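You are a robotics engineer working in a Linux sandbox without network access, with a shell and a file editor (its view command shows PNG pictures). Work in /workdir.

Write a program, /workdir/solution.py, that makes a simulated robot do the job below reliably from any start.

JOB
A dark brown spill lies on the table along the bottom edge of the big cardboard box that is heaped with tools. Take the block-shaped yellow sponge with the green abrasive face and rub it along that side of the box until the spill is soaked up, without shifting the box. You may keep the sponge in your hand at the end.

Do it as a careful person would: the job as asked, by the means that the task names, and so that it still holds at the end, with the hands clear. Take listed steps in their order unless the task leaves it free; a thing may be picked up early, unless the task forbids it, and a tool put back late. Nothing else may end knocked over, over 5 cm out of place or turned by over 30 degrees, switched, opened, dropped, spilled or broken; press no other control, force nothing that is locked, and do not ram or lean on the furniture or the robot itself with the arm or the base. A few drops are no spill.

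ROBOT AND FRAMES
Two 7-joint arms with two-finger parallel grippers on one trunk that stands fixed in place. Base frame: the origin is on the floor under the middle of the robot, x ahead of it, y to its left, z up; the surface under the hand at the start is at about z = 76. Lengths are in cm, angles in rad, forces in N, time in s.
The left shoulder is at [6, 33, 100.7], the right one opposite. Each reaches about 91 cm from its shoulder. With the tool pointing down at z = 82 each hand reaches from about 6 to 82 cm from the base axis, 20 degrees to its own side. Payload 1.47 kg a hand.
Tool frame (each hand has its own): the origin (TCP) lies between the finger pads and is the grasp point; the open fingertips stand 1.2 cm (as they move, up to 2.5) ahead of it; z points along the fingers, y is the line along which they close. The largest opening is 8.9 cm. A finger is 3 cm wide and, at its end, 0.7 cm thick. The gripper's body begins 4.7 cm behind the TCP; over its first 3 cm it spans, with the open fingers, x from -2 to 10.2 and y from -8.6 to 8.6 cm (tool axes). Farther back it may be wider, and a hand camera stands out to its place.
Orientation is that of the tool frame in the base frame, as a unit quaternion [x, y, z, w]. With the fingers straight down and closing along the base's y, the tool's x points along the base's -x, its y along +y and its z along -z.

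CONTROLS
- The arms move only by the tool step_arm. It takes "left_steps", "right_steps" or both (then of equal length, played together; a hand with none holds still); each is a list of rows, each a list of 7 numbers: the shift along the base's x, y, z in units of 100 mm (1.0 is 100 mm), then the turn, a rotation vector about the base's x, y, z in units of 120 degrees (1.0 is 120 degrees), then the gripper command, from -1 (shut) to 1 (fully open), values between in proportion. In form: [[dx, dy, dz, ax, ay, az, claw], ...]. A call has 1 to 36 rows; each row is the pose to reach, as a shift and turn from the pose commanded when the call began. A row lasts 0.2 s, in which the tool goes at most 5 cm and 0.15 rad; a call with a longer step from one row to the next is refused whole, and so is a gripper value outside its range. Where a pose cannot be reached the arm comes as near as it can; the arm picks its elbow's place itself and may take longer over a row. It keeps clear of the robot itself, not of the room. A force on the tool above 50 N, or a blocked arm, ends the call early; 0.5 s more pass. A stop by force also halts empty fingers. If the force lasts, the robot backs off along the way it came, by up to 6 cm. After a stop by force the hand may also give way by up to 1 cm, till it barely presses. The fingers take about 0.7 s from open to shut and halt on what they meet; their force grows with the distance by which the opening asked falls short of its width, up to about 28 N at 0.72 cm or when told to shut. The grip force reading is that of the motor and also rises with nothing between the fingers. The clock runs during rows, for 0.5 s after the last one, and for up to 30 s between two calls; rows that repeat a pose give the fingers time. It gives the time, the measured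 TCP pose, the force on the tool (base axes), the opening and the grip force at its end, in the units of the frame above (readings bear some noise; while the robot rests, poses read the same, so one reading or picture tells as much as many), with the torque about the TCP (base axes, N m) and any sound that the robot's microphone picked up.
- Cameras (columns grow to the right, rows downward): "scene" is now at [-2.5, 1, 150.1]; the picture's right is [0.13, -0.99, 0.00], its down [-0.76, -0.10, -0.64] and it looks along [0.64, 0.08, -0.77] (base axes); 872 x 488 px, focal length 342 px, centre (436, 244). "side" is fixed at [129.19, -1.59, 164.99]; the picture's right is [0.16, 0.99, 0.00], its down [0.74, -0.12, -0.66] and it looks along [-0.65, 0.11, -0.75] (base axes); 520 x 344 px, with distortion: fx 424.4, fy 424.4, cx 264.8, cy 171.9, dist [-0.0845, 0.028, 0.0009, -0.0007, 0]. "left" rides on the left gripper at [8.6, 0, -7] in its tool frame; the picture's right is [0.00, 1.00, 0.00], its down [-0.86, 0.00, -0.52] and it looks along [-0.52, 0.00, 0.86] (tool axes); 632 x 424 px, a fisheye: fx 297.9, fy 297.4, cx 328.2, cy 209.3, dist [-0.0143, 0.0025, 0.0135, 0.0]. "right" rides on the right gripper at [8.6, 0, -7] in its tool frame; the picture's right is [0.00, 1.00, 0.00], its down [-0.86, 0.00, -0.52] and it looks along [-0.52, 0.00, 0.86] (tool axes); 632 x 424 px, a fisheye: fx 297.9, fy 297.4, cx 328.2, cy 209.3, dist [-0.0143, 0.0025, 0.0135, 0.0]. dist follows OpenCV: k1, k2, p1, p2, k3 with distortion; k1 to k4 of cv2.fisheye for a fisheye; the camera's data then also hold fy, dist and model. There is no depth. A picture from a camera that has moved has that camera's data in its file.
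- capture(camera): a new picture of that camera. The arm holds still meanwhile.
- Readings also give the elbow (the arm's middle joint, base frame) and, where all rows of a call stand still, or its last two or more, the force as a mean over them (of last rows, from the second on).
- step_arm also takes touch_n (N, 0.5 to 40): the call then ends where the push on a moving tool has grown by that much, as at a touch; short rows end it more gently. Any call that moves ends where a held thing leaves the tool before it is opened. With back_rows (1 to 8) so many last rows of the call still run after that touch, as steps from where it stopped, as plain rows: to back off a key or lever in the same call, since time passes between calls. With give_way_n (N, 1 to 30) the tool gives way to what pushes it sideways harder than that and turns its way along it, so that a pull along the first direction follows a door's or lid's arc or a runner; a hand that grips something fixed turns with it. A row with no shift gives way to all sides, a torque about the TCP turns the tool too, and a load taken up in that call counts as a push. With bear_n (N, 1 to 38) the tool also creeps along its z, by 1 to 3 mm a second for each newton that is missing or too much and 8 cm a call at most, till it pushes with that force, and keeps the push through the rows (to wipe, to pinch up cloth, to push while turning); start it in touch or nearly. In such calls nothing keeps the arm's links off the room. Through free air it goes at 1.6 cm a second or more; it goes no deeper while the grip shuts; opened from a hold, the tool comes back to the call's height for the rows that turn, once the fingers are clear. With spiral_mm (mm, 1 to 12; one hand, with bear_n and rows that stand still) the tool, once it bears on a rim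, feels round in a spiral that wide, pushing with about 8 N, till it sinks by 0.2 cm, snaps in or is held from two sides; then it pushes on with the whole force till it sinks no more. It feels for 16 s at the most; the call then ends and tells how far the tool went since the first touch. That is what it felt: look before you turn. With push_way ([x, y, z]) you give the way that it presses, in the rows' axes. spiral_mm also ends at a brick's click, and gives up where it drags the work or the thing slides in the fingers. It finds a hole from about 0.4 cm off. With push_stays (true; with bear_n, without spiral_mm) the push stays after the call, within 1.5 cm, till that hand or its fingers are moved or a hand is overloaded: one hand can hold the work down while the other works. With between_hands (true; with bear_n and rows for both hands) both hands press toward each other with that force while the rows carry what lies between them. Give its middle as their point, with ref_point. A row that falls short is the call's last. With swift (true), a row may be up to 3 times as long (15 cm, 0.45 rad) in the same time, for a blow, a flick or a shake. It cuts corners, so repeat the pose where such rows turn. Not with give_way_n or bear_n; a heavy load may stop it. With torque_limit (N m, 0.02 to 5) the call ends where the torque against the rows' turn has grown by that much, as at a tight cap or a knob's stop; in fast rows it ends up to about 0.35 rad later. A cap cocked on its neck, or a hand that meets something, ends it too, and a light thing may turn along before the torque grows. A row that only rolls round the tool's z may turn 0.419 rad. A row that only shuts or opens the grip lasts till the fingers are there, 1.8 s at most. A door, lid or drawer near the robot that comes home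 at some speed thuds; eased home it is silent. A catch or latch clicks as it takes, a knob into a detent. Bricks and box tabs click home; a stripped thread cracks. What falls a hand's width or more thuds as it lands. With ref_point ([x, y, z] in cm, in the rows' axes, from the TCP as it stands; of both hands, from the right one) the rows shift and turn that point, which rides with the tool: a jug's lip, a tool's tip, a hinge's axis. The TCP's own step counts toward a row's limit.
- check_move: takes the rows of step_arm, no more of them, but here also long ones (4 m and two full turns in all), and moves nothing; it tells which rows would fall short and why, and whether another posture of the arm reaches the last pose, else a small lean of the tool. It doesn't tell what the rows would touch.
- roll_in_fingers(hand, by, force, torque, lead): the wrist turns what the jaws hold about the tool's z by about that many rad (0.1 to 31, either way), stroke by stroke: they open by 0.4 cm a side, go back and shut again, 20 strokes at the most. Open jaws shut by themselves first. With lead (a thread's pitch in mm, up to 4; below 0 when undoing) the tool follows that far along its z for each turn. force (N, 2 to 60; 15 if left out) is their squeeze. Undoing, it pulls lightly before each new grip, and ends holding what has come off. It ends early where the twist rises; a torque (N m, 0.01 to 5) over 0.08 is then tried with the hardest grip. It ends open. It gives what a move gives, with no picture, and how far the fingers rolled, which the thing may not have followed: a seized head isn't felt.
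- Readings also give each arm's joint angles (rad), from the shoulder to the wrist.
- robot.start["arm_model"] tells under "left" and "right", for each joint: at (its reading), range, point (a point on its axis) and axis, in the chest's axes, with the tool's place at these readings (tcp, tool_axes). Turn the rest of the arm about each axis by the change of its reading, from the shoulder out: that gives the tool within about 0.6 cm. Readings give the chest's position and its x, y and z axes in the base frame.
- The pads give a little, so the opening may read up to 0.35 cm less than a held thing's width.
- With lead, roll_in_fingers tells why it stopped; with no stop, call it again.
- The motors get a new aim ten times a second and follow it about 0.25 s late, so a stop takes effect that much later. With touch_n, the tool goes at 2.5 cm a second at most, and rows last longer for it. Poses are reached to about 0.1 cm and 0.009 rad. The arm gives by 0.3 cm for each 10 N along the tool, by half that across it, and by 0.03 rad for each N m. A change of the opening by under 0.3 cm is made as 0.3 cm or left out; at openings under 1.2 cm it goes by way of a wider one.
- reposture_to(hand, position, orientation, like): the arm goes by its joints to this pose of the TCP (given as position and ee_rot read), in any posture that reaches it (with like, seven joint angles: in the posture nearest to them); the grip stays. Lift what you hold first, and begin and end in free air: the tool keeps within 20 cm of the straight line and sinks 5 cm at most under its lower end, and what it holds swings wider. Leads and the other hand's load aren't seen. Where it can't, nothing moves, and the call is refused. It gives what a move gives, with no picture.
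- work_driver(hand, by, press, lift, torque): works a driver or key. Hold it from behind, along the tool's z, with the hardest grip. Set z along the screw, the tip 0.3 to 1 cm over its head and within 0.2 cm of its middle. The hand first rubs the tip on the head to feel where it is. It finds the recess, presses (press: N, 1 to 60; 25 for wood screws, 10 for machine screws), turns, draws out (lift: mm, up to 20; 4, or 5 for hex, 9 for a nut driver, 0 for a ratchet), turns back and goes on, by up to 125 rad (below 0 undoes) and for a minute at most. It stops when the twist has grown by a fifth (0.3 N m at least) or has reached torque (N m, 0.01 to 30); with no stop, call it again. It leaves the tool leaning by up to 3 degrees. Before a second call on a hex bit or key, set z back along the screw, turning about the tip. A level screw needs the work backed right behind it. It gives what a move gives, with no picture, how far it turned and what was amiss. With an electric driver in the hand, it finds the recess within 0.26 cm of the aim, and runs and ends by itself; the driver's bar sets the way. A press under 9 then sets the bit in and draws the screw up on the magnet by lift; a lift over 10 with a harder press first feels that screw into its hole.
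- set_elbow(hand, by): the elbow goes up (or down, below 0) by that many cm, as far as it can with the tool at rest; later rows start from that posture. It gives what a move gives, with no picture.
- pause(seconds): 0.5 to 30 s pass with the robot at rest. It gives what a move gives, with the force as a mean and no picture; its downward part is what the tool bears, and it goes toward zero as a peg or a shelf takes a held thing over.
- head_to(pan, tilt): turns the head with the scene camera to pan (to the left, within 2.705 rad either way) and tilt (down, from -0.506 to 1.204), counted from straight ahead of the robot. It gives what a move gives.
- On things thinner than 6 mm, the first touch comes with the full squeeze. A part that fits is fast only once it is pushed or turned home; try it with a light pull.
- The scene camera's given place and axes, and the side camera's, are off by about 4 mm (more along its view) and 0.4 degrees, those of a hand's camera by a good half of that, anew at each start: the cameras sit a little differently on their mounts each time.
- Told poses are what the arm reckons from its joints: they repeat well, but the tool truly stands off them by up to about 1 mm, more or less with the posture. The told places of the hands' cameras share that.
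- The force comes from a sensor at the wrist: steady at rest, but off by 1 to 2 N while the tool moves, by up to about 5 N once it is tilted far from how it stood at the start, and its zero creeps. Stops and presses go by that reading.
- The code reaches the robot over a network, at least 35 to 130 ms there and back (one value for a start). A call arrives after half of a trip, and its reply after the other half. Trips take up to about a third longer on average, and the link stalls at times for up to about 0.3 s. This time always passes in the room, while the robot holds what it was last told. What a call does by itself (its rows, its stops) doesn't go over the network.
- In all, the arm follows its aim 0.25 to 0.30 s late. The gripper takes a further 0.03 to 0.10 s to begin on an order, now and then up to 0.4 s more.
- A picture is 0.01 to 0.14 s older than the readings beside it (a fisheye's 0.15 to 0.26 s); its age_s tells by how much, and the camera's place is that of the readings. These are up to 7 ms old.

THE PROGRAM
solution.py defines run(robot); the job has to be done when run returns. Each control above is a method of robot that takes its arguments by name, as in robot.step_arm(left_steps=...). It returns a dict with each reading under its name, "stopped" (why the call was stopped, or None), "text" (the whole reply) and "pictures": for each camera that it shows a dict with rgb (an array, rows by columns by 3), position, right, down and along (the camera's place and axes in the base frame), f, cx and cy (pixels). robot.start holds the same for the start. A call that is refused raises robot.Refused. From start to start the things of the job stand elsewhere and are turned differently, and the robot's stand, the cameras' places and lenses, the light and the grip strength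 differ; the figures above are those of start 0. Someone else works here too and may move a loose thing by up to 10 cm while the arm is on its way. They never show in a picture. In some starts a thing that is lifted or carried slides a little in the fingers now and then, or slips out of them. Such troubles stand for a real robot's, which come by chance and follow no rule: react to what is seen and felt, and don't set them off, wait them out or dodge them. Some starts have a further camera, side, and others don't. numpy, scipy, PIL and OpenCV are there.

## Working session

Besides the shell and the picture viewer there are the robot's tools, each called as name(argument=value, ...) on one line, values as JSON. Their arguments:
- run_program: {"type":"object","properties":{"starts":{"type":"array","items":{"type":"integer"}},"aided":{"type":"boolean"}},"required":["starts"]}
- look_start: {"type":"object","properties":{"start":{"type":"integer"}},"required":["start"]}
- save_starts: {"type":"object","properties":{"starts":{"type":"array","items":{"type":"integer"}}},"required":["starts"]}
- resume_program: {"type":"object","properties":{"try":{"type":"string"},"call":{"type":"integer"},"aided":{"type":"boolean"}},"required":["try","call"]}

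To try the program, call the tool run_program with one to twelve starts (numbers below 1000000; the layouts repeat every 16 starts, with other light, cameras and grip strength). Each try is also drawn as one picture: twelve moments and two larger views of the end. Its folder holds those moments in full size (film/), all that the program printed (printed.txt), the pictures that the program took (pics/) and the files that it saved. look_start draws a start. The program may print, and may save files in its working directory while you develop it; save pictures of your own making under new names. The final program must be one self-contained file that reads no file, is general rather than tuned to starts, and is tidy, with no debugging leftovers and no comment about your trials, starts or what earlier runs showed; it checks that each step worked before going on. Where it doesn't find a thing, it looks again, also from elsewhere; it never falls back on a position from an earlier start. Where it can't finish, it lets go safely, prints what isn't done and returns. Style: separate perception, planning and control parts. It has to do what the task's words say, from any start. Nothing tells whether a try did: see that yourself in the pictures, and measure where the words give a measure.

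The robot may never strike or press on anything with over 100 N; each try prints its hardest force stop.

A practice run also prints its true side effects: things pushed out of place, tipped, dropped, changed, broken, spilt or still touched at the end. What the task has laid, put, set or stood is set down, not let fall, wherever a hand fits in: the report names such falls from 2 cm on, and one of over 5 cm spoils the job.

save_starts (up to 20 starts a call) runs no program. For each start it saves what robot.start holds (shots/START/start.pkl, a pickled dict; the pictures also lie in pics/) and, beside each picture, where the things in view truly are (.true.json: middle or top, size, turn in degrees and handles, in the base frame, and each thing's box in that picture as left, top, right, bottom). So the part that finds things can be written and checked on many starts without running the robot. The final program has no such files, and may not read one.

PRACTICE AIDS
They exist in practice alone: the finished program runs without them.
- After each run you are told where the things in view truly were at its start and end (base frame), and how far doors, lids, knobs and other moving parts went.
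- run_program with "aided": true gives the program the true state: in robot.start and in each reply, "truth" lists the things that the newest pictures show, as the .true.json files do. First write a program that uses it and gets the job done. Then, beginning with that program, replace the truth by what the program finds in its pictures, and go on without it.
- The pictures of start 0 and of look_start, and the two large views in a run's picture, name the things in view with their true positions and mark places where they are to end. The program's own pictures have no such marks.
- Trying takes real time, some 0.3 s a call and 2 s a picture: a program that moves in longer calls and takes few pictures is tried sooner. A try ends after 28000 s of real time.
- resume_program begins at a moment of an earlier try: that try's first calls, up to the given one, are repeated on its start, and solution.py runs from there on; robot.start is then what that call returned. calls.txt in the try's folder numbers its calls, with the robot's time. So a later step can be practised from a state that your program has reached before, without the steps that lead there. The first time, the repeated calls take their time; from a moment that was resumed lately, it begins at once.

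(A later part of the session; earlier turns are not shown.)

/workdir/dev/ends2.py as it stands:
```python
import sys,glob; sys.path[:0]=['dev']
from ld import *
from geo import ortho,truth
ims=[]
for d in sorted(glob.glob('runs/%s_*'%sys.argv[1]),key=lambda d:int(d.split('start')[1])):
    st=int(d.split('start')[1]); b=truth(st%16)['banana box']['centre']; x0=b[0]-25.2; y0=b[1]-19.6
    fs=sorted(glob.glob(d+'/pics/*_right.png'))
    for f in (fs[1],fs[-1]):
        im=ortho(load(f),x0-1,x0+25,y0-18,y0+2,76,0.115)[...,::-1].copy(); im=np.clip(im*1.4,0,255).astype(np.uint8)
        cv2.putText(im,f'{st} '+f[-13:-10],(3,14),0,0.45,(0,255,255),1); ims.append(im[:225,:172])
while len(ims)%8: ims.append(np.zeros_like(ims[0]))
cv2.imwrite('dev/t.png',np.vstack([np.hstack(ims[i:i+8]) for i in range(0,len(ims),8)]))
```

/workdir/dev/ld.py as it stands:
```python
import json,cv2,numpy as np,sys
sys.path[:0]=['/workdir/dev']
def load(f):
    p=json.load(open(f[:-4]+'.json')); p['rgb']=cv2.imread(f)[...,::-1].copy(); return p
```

View /workdir/dev/t.png

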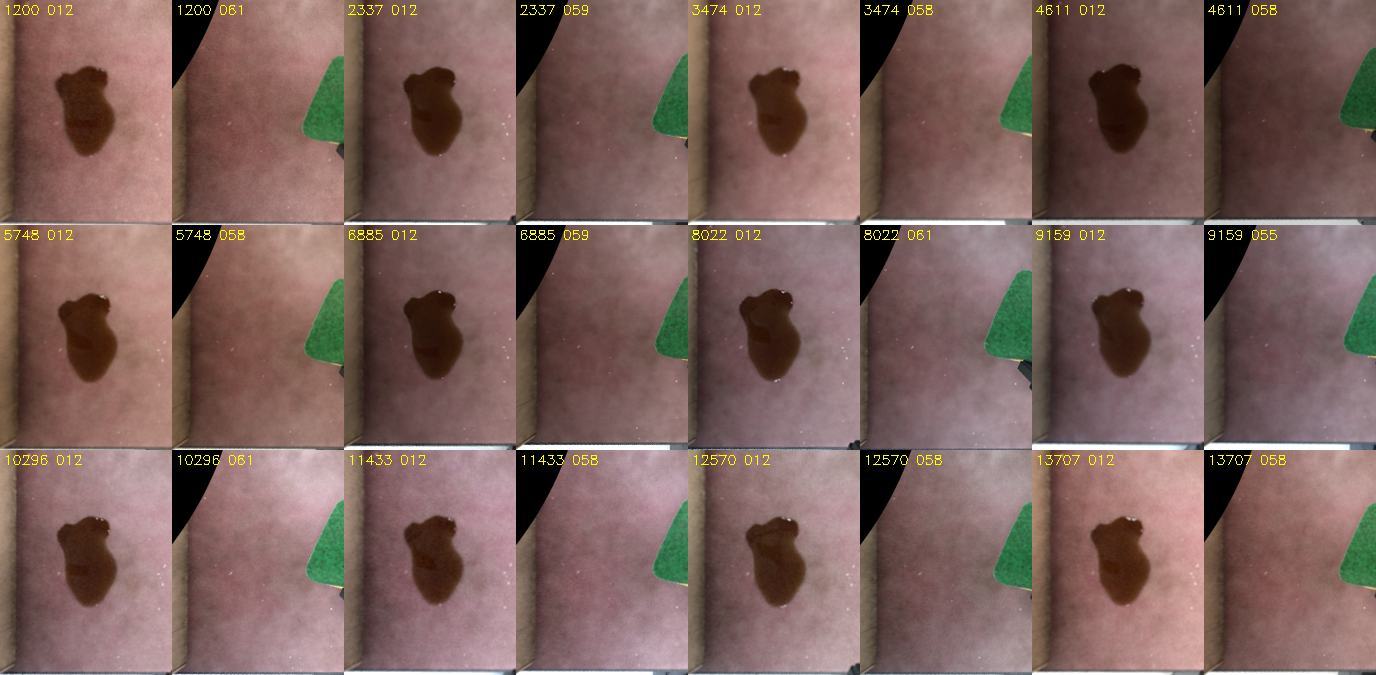

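View /workdir/runs/014_start6885/film.png

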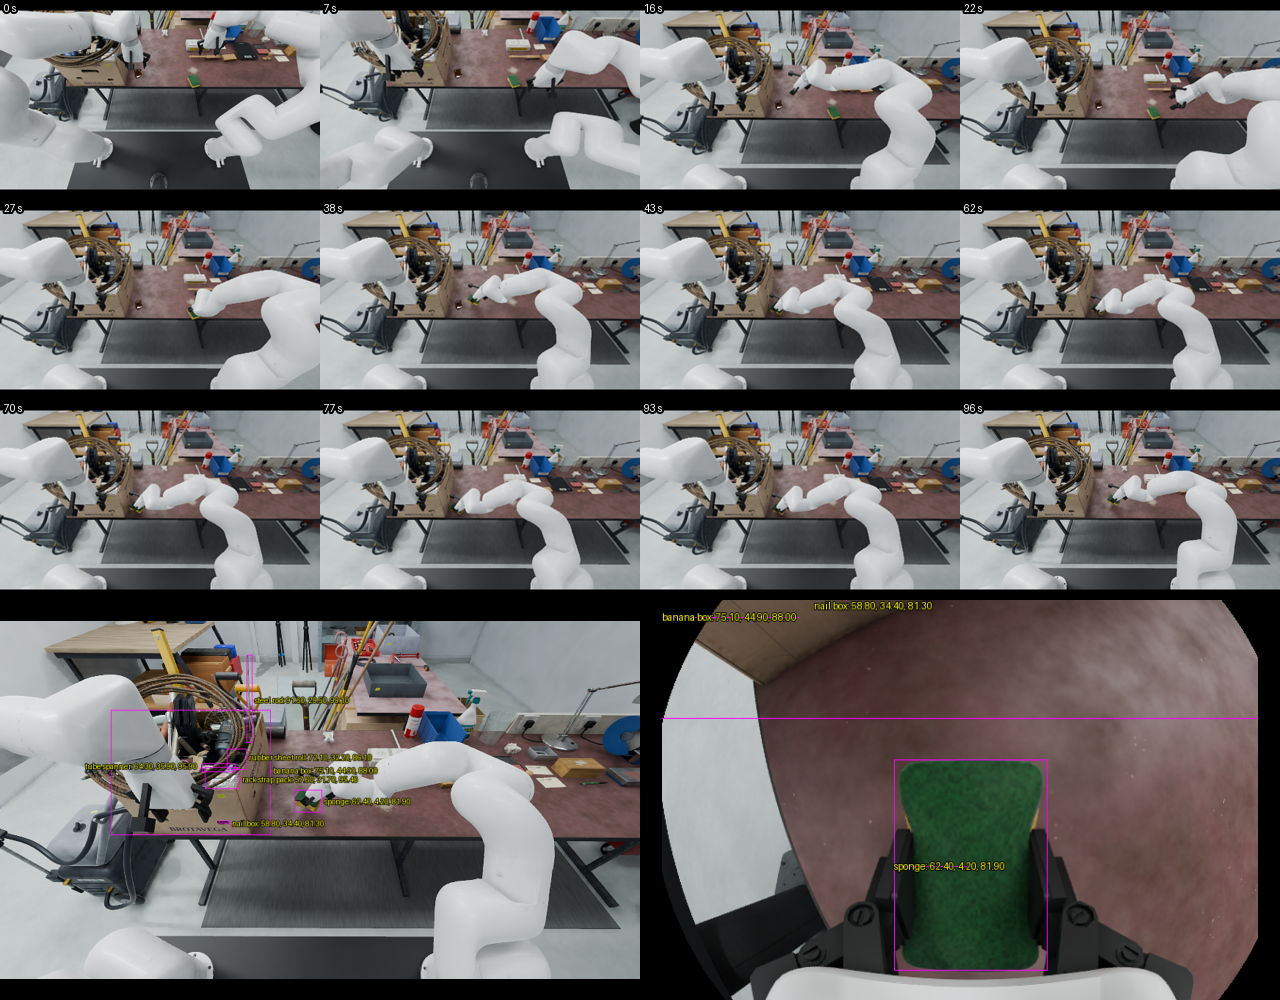

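run_program(starts=[160012,240013,320014,480015,560028,640029,720030,880031])

```text
start 160012: the program ran to its end; ended at 94 s after 46 calls; force stops 0; side effects: none; picture: runs/015_start160012/film.png
truly, at the start (base frame, cm): sponge middle [54.7, -2.7, 77.6]; banana box middle [70.1, 39.9, 88.0], turned -90.0 degrees; rack strap pack middle [52.6, 26.7, 95.4], turned -90.0 degrees; curtain ring bag middle [50.3, 35.9, 96.6], turned -91.0 degrees; wall plug box middle [53.8, 29.0, 90.1], turned -89.0 degrees; tube patch box middle [56.5, 34.4, 94.9], turned -92.0 degrees; tube spanner middle [59.3, 30.9, 95.9], turned -88.0 degrees; eye bolt middle [56.0, 40.1, 96.4], turned -82.0 degrees; pulley block middle [51.7, 43.8, 92.7], turned -90.0 degrees; nail box middle [53.8, 29.4, 81.3], turned -89.0 degrees; torn carton middle [60.2, 39.8, 94.3], turned -87.0 degrees; sander start button middle [55.0, 50.0, 100.5], slid to -0.0 (shut 0.0, open 0.3); hex key wallet middle [63.6, 43.6, 95.5], turned -98.0 degrees; rubber sheet roll middle [67.1, 27.2, 86.1], turned -86.0 degrees; staple box middle [57.1, 41.6, 83.0], turned -90.0 degrees; wire rope coil middle [68.2, 45.9, 108.0], turned -90.0 degrees
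truly, at the end (base frame, cm): sponge middle [56.8, -0.8, 81.7]; banana box middle [70.1, 39.9, 88.0], turned -90.0 degrees; curtain ring bag middle [50.3, 35.9, 96.6], turned -91.0 degrees; rack strap pack middle [52.6, 26.7, 95.4], turned -90.0 degrees; tube patch box middle [56.5, 34.4, 94.9], turned -92.0 degrees; wall plug box middle [53.8, 29.0, 90.1], turned -89.0 degrees; pulley block middle [51.7, 43.8, 92.7], turned -90.0 degrees; eye bolt middle [56.0, 40.1, 96.4], turned -82.0 degrees; rubber sheet roll middle [67.1, 27.2, 86.1], turned -86.0 degrees; nail box middle [53.8, 29.4, 81.3], turned -89.0 degrees; tube spanner middle [59.3, 30.9, 95.9], turned -88.0 degrees; sander start button middle [55.0, 50.0, 100.5], slid to -0.0 (shut 0.0, open 0.3); torn carton middle [60.2, 39.8, 94.3], turned -87.0 degrees; hex key wallet middle [63.6, 43.6, 95.5], turned -98.0 degrees; orbital sander middle [58.1, 52.8, 95.4], turned -90.0 degrees; drill chuck middle [70.2, 34.1, 89.5], turned to 0.0 degrees (shut 0.0, open 360.0)
truly, parts that move: sander start button slides from 0 (shut) to 3 (open) mm: -0 at the start, -0 to -0 on the way, -0 at the end; drill chuck turns from 0 (shut) to 360 (open) degrees: 0 at the start, 0 to 0 on the way, 0 at the end
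Done: the spill is soaked up; the sponge stays in the hand, clear of the box.

start 240013: the program ran to its end; ended at 95 s after 46 calls; force stops 0; side effects: none; picture: runs/015_start240013/film.png
truly, at the start (base frame, cm): sponge middle [76.4, -19.0, 77.6]; banana box middle [75.1, 39.9, 88.0], turned -90.0 degrees; rack strap pack middle [57.6, 26.7, 95.4], turned -90.0 degrees; wall plug box middle [58.8, 29.0, 90.1], turned -89.0 degrees; curtain ring bag middle [55.3, 35.9, 96.6], turned -91.0 degrees; tube spanner middle [64.3, 30.9, 95.9], turned -88.0 degrees; nail box middle [58.8, 29.4, 81.3], turned -89.0 degrees; eye bolt middle [61.0, 40.1, 96.4], turned -82.0 degrees; pulley block middle [56.7, 43.8, 92.7], turned -90.0 degrees; rubber sheet roll middle [72.1, 27.2, 86.1], turned -86.0 degrees; torn carton middle [65.2, 39.8, 94.3], turned -87.0 degrees; staple box middle [62.1, 41.6, 83.0], turned -90.0 degrees; hex key wallet middle [68.6, 43.6, 95.5], turned -98.0 degrees; sander start button middle [60.0, 50.0, 100.5], slid to -0.0 (shut 0.0, open 0.3); sander cord middle [67.7, 47.4, 90.0]; orbital sander middle [63.1, 52.8, 95.4], turned -90.0 degrees
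truly, at the end (base frame, cm): sponge middle [62.5, -0.5, 81.7]; banana box middle [75.1, 39.9, 88.0], turned -90.0 degrees; curtain ring bag middle [55.3, 35.9, 96.6], turned -91.0 degrees; rack strap pack middle [57.6, 26.7, 95.4], turned -90.0 degrees; rubber sheet roll middle [72.1, 27.2, 86.1], turned -86.0 degrees; nail box middle [58.8, 29.4, 81.3], turned -89.0 degrees; wall plug box middle [58.8, 29.0, 90.1], turned -89.0 degrees; pulley block middle [56.7, 43.8, 92.7], turned -90.0 degrees; eye bolt middle [61.0, 40.1, 96.4], turned -82.0 degrees; tube spanner middle [64.3, 30.9, 95.9], turned -88.0 degrees; sander start button middle [60.0, 50.0, 100.5], slid to -0.0 (shut 0.0, open 0.3); steel rod middle [91.6, 24.5, 99.1], turned -6.0 degrees; torn carton middle [65.2, 39.8, 94.3], turned -87.0 degrees; drill cord middle [82.4, 31.6, 96.1]; orbital sander middle [63.1, 52.8, 95.4], turned -90.0 degrees; hex key wallet middle [68.6, 43.6, 95.5], turned -98.0 degrees
truly, parts that move: sander start button slides from 0 (shut) to 3 (open) mm: -0 at the start, -0 to -0 on the way, -0 at the end; sander rotor turns from 0 (shut) to 360 (open) degrees: -0 at the start, -0 to -0 on the way, -0 at the end
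Done: the spill is soaked up; the sponge stays in the hand, clear of the box.

start 320014: the program ran to its end; ended at 92 s after 46 calls; force stops 0; side effects: none; picture: runs/015_start320014/film.png
truly, at the start (base frame, cm): sponge middle [53.0, -31.8, 77.6]; banana box middle [70.1, 44.9, 88.0], turned -90.0 degrees; rack strap pack middle [52.6, 31.7, 95.4], turned -90.0 degrees; wall plug box middle [53.8, 34.0, 90.1], turned -89.0 degrees; curtain ring bag middle [50.3, 40.9, 96.6], turned -91.0 degrees; tube spanner middle [59.3, 35.9, 95.9], turned -88.0 degrees; tube patch box middle [56.5, 39.4, 94.9], turned -92.0 degrees; nail box middle [53.8, 34.4, 81.3], turned -89.0 degrees; rubber sheet roll middle [67.1, 32.2, 86.1], turned -86.0 degrees; eye bolt middle [56.0, 45.1, 96.4], turned -82.0 degrees; drill plug middle [63.6, 39.8, 91.4], turned -100.0 degrees
truly, at the end (base frame, cm): sponge middle [57.3, 4.3, 81.8]; banana box middle [70.1, 44.9, 88.0], turned -90.0 degrees; rack strap pack middle [52.6, 31.7, 95.4], turned -90.0 degrees; curtain ring bag middle [50.3, 40.9, 96.6], turned -91.0 degrees; wall plug box middle [53.8, 34.0, 90.1], turned -89.0 degrees; rubber sheet roll middle [67.1, 32.2, 86.1], turned -86.0 degrees; tube patch box middle [56.5, 39.4, 94.9], turned -92.0 degrees; nail box middle [53.8, 34.4, 81.3], turned -89.0 degrees; eye bolt middle [56.0, 45.1, 96.4], turned -82.0 degrees; pulley block middle [51.7, 48.8, 92.7], turned -90.0 degrees; tube spanner middle [59.3, 35.9, 95.9], turned -88.0 degrees; sander start button middle [55.0, 55.0, 100.5], slid to -0.0 (shut 0.0, open 0.3); tack box middle [64.8, 39.5, 83.1], turned -89.0 degrees; drill plug middle [63.6, 39.8, 91.4], turned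 -100.0 degrees; torn carton middle [60.2, 44.8, 94.3], turned -87.0 degrees; drill chuck middle [70.2, 39.1, 89.5], turned to 0.0 degrees (shut 0.0, open 360.0)
truly, parts that move: sander start button slides from 0 (shut) to 3 (open) mm: -0 at the start, -0 to -0 on the way, -0 at the end; drill chuck turns from 0 (shut) to 360 (open) degrees: 0 at the start, 0 to 0 on the way, 0 at the end
Done: the spill is soaked up; the sponge stays in the hand, clear of the box.

start 480015: the program ran to its end; ended at 92 s after 46 calls; force stops 0; side effects: none; picture: runs/015_start480015/film.png
truly, at the start (base frame, cm): sponge middle [71.7, -21.5, 77.6]; banana box middle [80.1, 34.9, 88.0], turned -90.0 degrees; rack strap pack middle [62.6, 21.7, 95.4], turned -90.0 degrees; wall plug box middle [63.8, 24.0, 90.1], turned -89.0 degrees; curtain ring bag middle [60.3, 30.9, 96.6], turned -91.0 degrees; tube patch box middle [66.5, 29.4, 94.9], turned -92.0 degrees; nail box middle [63.8, 24.4, 81.3], turned -89.0 degrees; tube spanner middle [69.3, 25.9, 95.9], turned -88.0 degrees; eye bolt middle [66.0, 35.1, 96.4], turned -82.0 degrees; pulley block middle [61.7, 38.8, 92.7], turned -90.0 degrees; drill plug middle [73.6, 29.8, 91.4], turned -100.0 degrees; torn carton middle [70.2, 34.8, 94.3], turned -87.0 degrees; rubber sheet roll middle [77.1, 22.2, 86.1], turned -86.0 degrees; staple box middle [67.1, 36.6, 83.0], turned -90.0 degrees; tack box middle [74.8, 29.5, 83.1], turned -89.0 degrees; sander start button middle [65.0, 45.0, 100.5], slid to -0.0 (shut 0.0, open 0.3)
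truly, at the end (base frame, cm): sponge middle [67.6, -5.6, 81.8]; banana box middle [80.1, 34.9, 88.0], turned -90.0 degrees; rubber sheet roll middle [77.1, 22.2, 86.1], turned -86.0 degrees; rack strap pack middle [62.6, 21.7, 95.4], turned -90.0 degrees; nail box middle [63.8, 24.4, 81.3], turned -89.0 degrees; wall plug box middle [63.8, 24.0, 90.1], turned -89.0 degrees; curtain ring bag middle [60.3, 30.9, 96.6], turned -91.0 degrees; tube spanner middle [69.3, 25.9, 95.9], turned -88.0 degrees; pulley block middle [61.7, 38.8, 92.7], turned -90.0 degrees; tack box middle [74.8, 29.5, 83.1], turned -89.0 degrees; drill plug middle [73.6, 29.8, 91.4], turned -100.0 degrees; tube patch box middle [66.5, 29.4, 94.9], turned -92.0 degrees; eye bolt middle [66.0, 35.1, 96.4], turned -82.0 degrees; sander start button middle [65.0, 45.0, 100.5], slid to -0.0 (shut 0.0, open 0.3); drill chuck middle [80.2, 29.0, 89.5], turned to 0.0 degrees (shut 0.0, open 360.0); steel rod middle [96.6, 19.5, 99.1], turned -6.0 degrees
truly, parts that move: sander start button slides from 0 (shut) to 3 (open) mm: -0 at the start, -0 to -0 on the way, -0 at the end; sander rotor turns from 0 (shut) to 360 (open) degrees: -0 at the start, -0 to -0 on the way, -0 at the end; drill chuck turns from 0 (shut) to 360 (open) degrees: 0 at the start, 0 to 0 on the way, 0 at the end
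Done: the spill is soaked up; the sponge stays in the hand, clear of the box.

start 560028: the program ran to its end; ended at 87 s after 44 calls; force stops 0; side effects: none; picture: runs/015_start560028/film.png
truly, at the start (base frame, cm): sponge middle [54.7, -2.7, 77.6]; banana box middle [70.1, 39.9, 88.0], turned -90.0 degrees; rack strap pack middle [52.6, 26.7, 95.4], turned -90.0 degrees; curtain ring bag middle [50.3, 35.9, 96.6], turned -91.0 degrees; wall plug box middle [53.8, 29.0, 90.1], turned -89.0 degrees; tube patch box middle [56.5, 34.4, 94.9], turned -92.0 degrees; tube spanner middle [59.3, 30.9, 95.9], turned -88.0 degrees; eye bolt middle [56.0, 40.1, 96.4], turned -82.0 degrees; nail box middle [53.8, 29.4, 81.3], turned -89.0 degrees; pulley block middle [51.7, 43.8, 92.7], turned -90.0 degrees; torn carton middle [60.2, 39.8, 94.3], turned -87.0 degrees; rubber sheet roll middle [67.1, 27.2, 86.1], turned -86.0 degrees; sander start button middle [55.0, 50.0, 100.5], slid to -0.0 (shut 0.0, open 0.3); hex key wallet middle [63.6, 43.6, 95.5], turned -98.0 degrees; staple box middle [57.1, 41.6, 83.0], turned -90.0 degrees; tack box middle [64.8, 34.5, 83.1], turned -89.0 degrees
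truly, at the end (base frame, cm): sponge middle [57.1, -0.7, 81.7]; banana box middle [70.1, 39.9, 88.0], turned -90.0 degrees; curtain ring bag middle [50.3, 35.9, 96.6], turned -91.0 degrees; rack strap pack middle [52.6, 26.7, 95.4], turned -90.0 degrees; tube patch box middle [56.5, 34.4, 94.9], turned -92.0 degrees; wall plug box middle [53.8, 29.0, 90.1], turned -89.0 degrees; pulley block middle [51.7, 43.8, 92.7], turned -90.0 degrees; eye bolt middle [56.0, 40.1, 96.4], turned -82.0 degrees; rubber sheet roll middle [67.1, 27.2, 86.1], turned -86.0 degrees; nail box middle [53.8, 29.4, 81.3], turned -89.0 degrees; tube spanner middle [59.3, 30.9, 95.9], turned -88.0 degrees; sander start button middle [55.0, 50.0, 100.5], slid to -0.0 (shut 0.0, open 0.3); torn carton middle [60.2, 39.8, 94.3], turned -87.0 degrees; tack box middle [64.8, 34.5, 83.1], turned -89.0 degrees; hex key wallet middle [63.6, 43.6, 95.5], turned -98.0 degrees; orbital sander middle [58.1, 52.8, 95.4], turned -90.0 degrees
truly, parts that move: sander start button slides from 0 (shut) to 3 (open) mm: -0 at the start, -0 to -0 on the way, -0 at the end; drill chuck turns from 0 (shut) to 360 (open) degrees: 0 at the start, 0 to 0 on the way, 0 at the end
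Done: the spill is soaked up; the sponge stays in the hand, clear of the box.

start 640029: the program ran to its end; ended at 96 s after 46 calls; force stops 0; side effects: none; picture: runs/015_start640029/film.png
truly, at the start (base frame, cm): sponge middle [76.4, -19.0, 77.6]; banana box middle [75.1, 39.9, 88.0], turned -90.0 degrees; rack strap pack middle [57.6, 26.7, 95.4], turned -90.0 degrees; curtain ring bag middle [55.3, 35.9, 96.6], turned -91.0 degrees; wall plug box middle [58.8, 29.0, 90.1], turned -89.0 degrees; tube patch box middle [61.5, 34.4, 94.9], turned -92.0 degrees; tube spanner middle [64.3, 30.9, 95.9], turned -88.0 degrees; wire brush middle [78.5, -44.0, 78.0], turned -88.0 degrees; nail box middle [58.8, 29.4, 81.3], turned -89.0 degrees; eye bolt middle [61.0, 40.1, 96.4], turned -82.0 degrees; pulley block middle [56.7, 43.8, 92.7], turned -90.0 degrees; drill plug middle [68.6, 34.8, 91.4], turned -100.0 degrees; torn carton middle [65.2, 39.8, 94.3], turned -87.0 degrees; rubber sheet roll middle [72.1, 27.2, 86.1], turned -86.0 degrees; sander start button middle [60.0, 50.0, 100.5], slid to -0.0 (shut 0.0, open 0.3)
truly, at the end (base frame, cm): sponge middle [62.2, -0.3, 81.6]; banana box middle [75.1, 39.9, 88.0], turned -90.0 degrees; curtain ring bag middle [55.3, 35.9, 96.6], turned -91.0 degrees; rack strap pack middle [57.6, 26.7, 95.4], turned -90.0 degrees; rubber sheet roll middle [72.1, 27.2, 86.1], turned -86.0 degrees; nail box middle [58.8, 29.4, 81.3], turned -89.0 degrees; wall plug box middle [58.8, 29.0, 90.1], turned -89.0 degrees; pulley block middle [56.7, 43.8, 92.7], turned -90.0 degrees; tube patch box middle [61.5, 34.4, 94.9], turned -92.0 degrees; eye bolt middle [61.0, 40.1, 96.4], turned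 -82.0 degrees; tube spanner middle [64.3, 30.9, 95.9], turned -88.0 degrees; sander start button middle [60.0, 50.0, 100.5], slid to -0.0 (shut 0.0, open 0.3); tack box middle [69.8, 34.5, 83.1], turned -89.0 degrees; drill plug middle [68.6, 34.8, 91.4], turned -100.0 degrees; torn carton middle [65.2, 39.8, 94.3], turned -87.0 degrees; steel rod middle [91.6, 24.5, 99.1], turned -6.0 degrees
truly, parts that move: sander start button slides from 0 (shut) to 3 (open) mm: -0 at the start, -0 to -0 on the way, -0 at the end
Done: the spill is soaked up; the sponge stays in the hand, clear of the box.

start 720030: the program ran to its end; ended at 95 s after 46 calls; force stops 0; side effects: none; picture: runs/015_start720030/film.png
truly, at the start (base frame, cm): sponge middle [53.0, -31.8, 77.6]; banana box middle [70.1, 44.9, 88.0], turned -90.0 degrees; rack strap pack middle [52.6, 31.7, 95.4], turned -90.0 degrees; wire brush middle [73.5, -39.0, 78.0], turned -88.0 degrees; wall plug box middle [53.8, 34.0, 90.1], turned -89.0 degrees; curtain ring bag middle [50.3, 40.9, 96.6], turned -91.0 degrees; tube spanner middle [59.3, 35.9, 95.9], turned -88.0 degrees; tube patch box middle [56.5, 39.4, 94.9], turned -92.0 degrees; nail box middle [53.8, 34.4, 81.3], turned -89.0 degrees; eye bolt middle [56.0, 45.1, 96.4], turned -82.0 degrees; rubber sheet roll middle [67.1, 32.2, 86.1], turned -86.0 degrees; pulley block middle [51.7, 48.8, 92.7], turned -90.0 degrees; torn carton middle [60.2, 44.8, 94.3], turned -87.0 degrees; sanding block middle [74.0, -60.0, 77.5], turned -82.0 degrees; nut middle [81.0, -55.0, 76.4], turned -90.0 degrees
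truly, at the end (base frame, cm): sponge middle [57.2, 4.3, 81.7]; banana box middle [70.1, 44.9, 88.0], turned -90.0 degrees; rack strap pack middle [52.6, 31.7, 95.4], turned -90.0 degrees; curtain ring bag middle [50.3, 40.9, 96.6], turned -91.0 degrees; wall plug box middle [53.8, 34.0, 90.1], turned -89.0 degrees; rubber sheet roll middle [67.1, 32.2, 86.1], turned -86.0 degrees; tube patch box middle [56.5, 39.4, 94.9], turned -92.0 degrees; nail box middle [53.8, 34.4, 81.3], turned -89.0 degrees; pulley block middle [51.7, 48.8, 92.7], turned -90.0 degrees; tube spanner middle [59.3, 35.9, 95.9], turned -88.0 degrees; sander start button middle [55.0, 55.0, 100.5], slid to -0.0 (shut 0.0, open 0.3); torn carton middle [60.2, 44.8, 94.3], turned -87.0 degrees; drill chuck middle [70.2, 39.1, 89.5], turned to 0.0 degrees (shut 0.0, open 360.0); hex key wallet middle [63.6, 48.6, 95.5], turned -98.0 degrees; steel rod middle [86.6, 29.5, 99.1], turned -6.0 degrees; staple box middle [57.1, 46.6, 83.0], turned -90.0 degrees
truly, parts that move: sander start button slides from 0 (shut) to 3 (open) mm: -0 at the start, -0 to -0 on the way, -0 at the end; drill chuck turns from 0 (shut) to 360 (open) degrees: 0 at the start, 0 to 0 on the way, 0 at the end
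Done: the spill is soaked up; the sponge stays in the hand, clear of the box.

start 880031: the program ran to its end; ended at 95 s after 46 calls; force stops 0; side effects: none; picture: runs/015_start880031/film.png
truly, at the start (base frame, cm): sponge middle [71.7, -21.5, 77.6]; banana box middle [80.1, 34.9, 88.0], turned -90.0 degrees; rack strap pack middle [62.6, 21.7, 95.4], turned -90.0 degrees; curtain ring bag middle [60.3, 30.9, 96.6], turned -91.0 degrees; wall plug box middle [63.8, 24.0, 90.1], turned -89.0 degrees; tube spanner middle [69.3, 25.9, 95.9], turned -88.0 degrees; nail box middle [63.8, 24.4, 81.3], turned -89.0 degrees; eye bolt middle [66.0, 35.1, 96.4], turned -82.0 degrees; pulley block middle [61.7, 38.8, 92.7], turned -90.0 degrees; torn carton middle [70.2, 34.8, 94.3], turned -87.0 degrees; rubber sheet roll middle [77.1, 22.2, 86.1], turned -86.0 degrees; staple box middle [67.1, 36.6, 83.0], turned -90.0 degrees; sander start button middle [65.0, 45.0, 100.5], slid to -0.0 (shut 0.0, open 0.3); hex key wallet middle [73.6, 38.6, 95.5], turned -98.0 degrees; orbital sander middle [68.1, 47.8, 95.4], turned -90.0 degrees; sander cord middle [72.7, 42.4, 90.0]
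truly, at the end (base frame, cm): sponge middle [67.2, -5.6, 81.6]; banana box middle [80.1, 34.9, 88.0], turned -90.0 degrees; rubber sheet roll middle [77.1, 22.2, 86.1], turned -86.0 degrees; rack strap pack middle [62.6, 21.7, 95.4], turned -90.0 degrees; nail box middle [63.8, 24.4, 81.3], turned -89.0 degrees; wall plug box middle [63.8, 24.0, 90.1], turned -89.0 degrees; curtain ring bag middle [60.3, 30.9, 96.6], turned -91.0 degrees; tube spanner middle [69.3, 25.9, 95.9], turned -88.0 degrees; pulley block middle [61.7, 38.8, 92.7], turned -90.0 degrees; eye bolt middle [66.0, 35.1, 96.4], turned -82.0 degrees; sander start button middle [65.0, 45.0, 100.5], slid to -0.0 (shut 0.0, open 0.3); drill chuck middle [80.2, 29.0, 89.5], turned to 0.0 degrees (shut 0.0, open 360.0); steel rod middle [96.6, 19.5, 99.1], turned -6.0 degrees; drill cord middle [87.4, 26.6, 96.1]; washer box middle [85.2, 30.8, 80.9], turned -94.0 degrees; orbital sander middle [68.1, 47.8, 95.4], turned -90.0 degrees
truly, parts that move: sander start button slides from 0 (shut) to 3 (open) mm: -0 at the start, -0 to -0 on the way, -0 at the end; drill chuck turns from 0 (shut) to 360 (open) degrees: 0 at the start, 0 to 0 on the way, 0 at the end
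Done: the spill is soaked up; the sponge stays in the hand, clear of the box.
```

```bash
cd /workdir; python3 dev/ends2.py 015; md5sum solution.py; ls dev/t.png
```

```text
2801faf4f858cff0c0671b313bea34ee  solution.py
dev/t.png
```

View /workdir/dev/t.png

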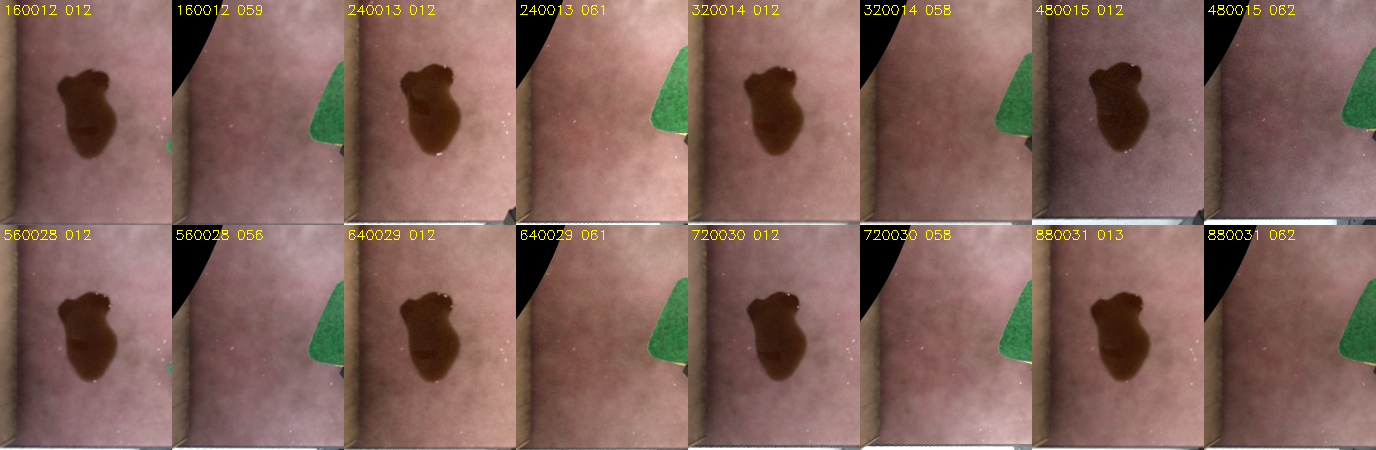

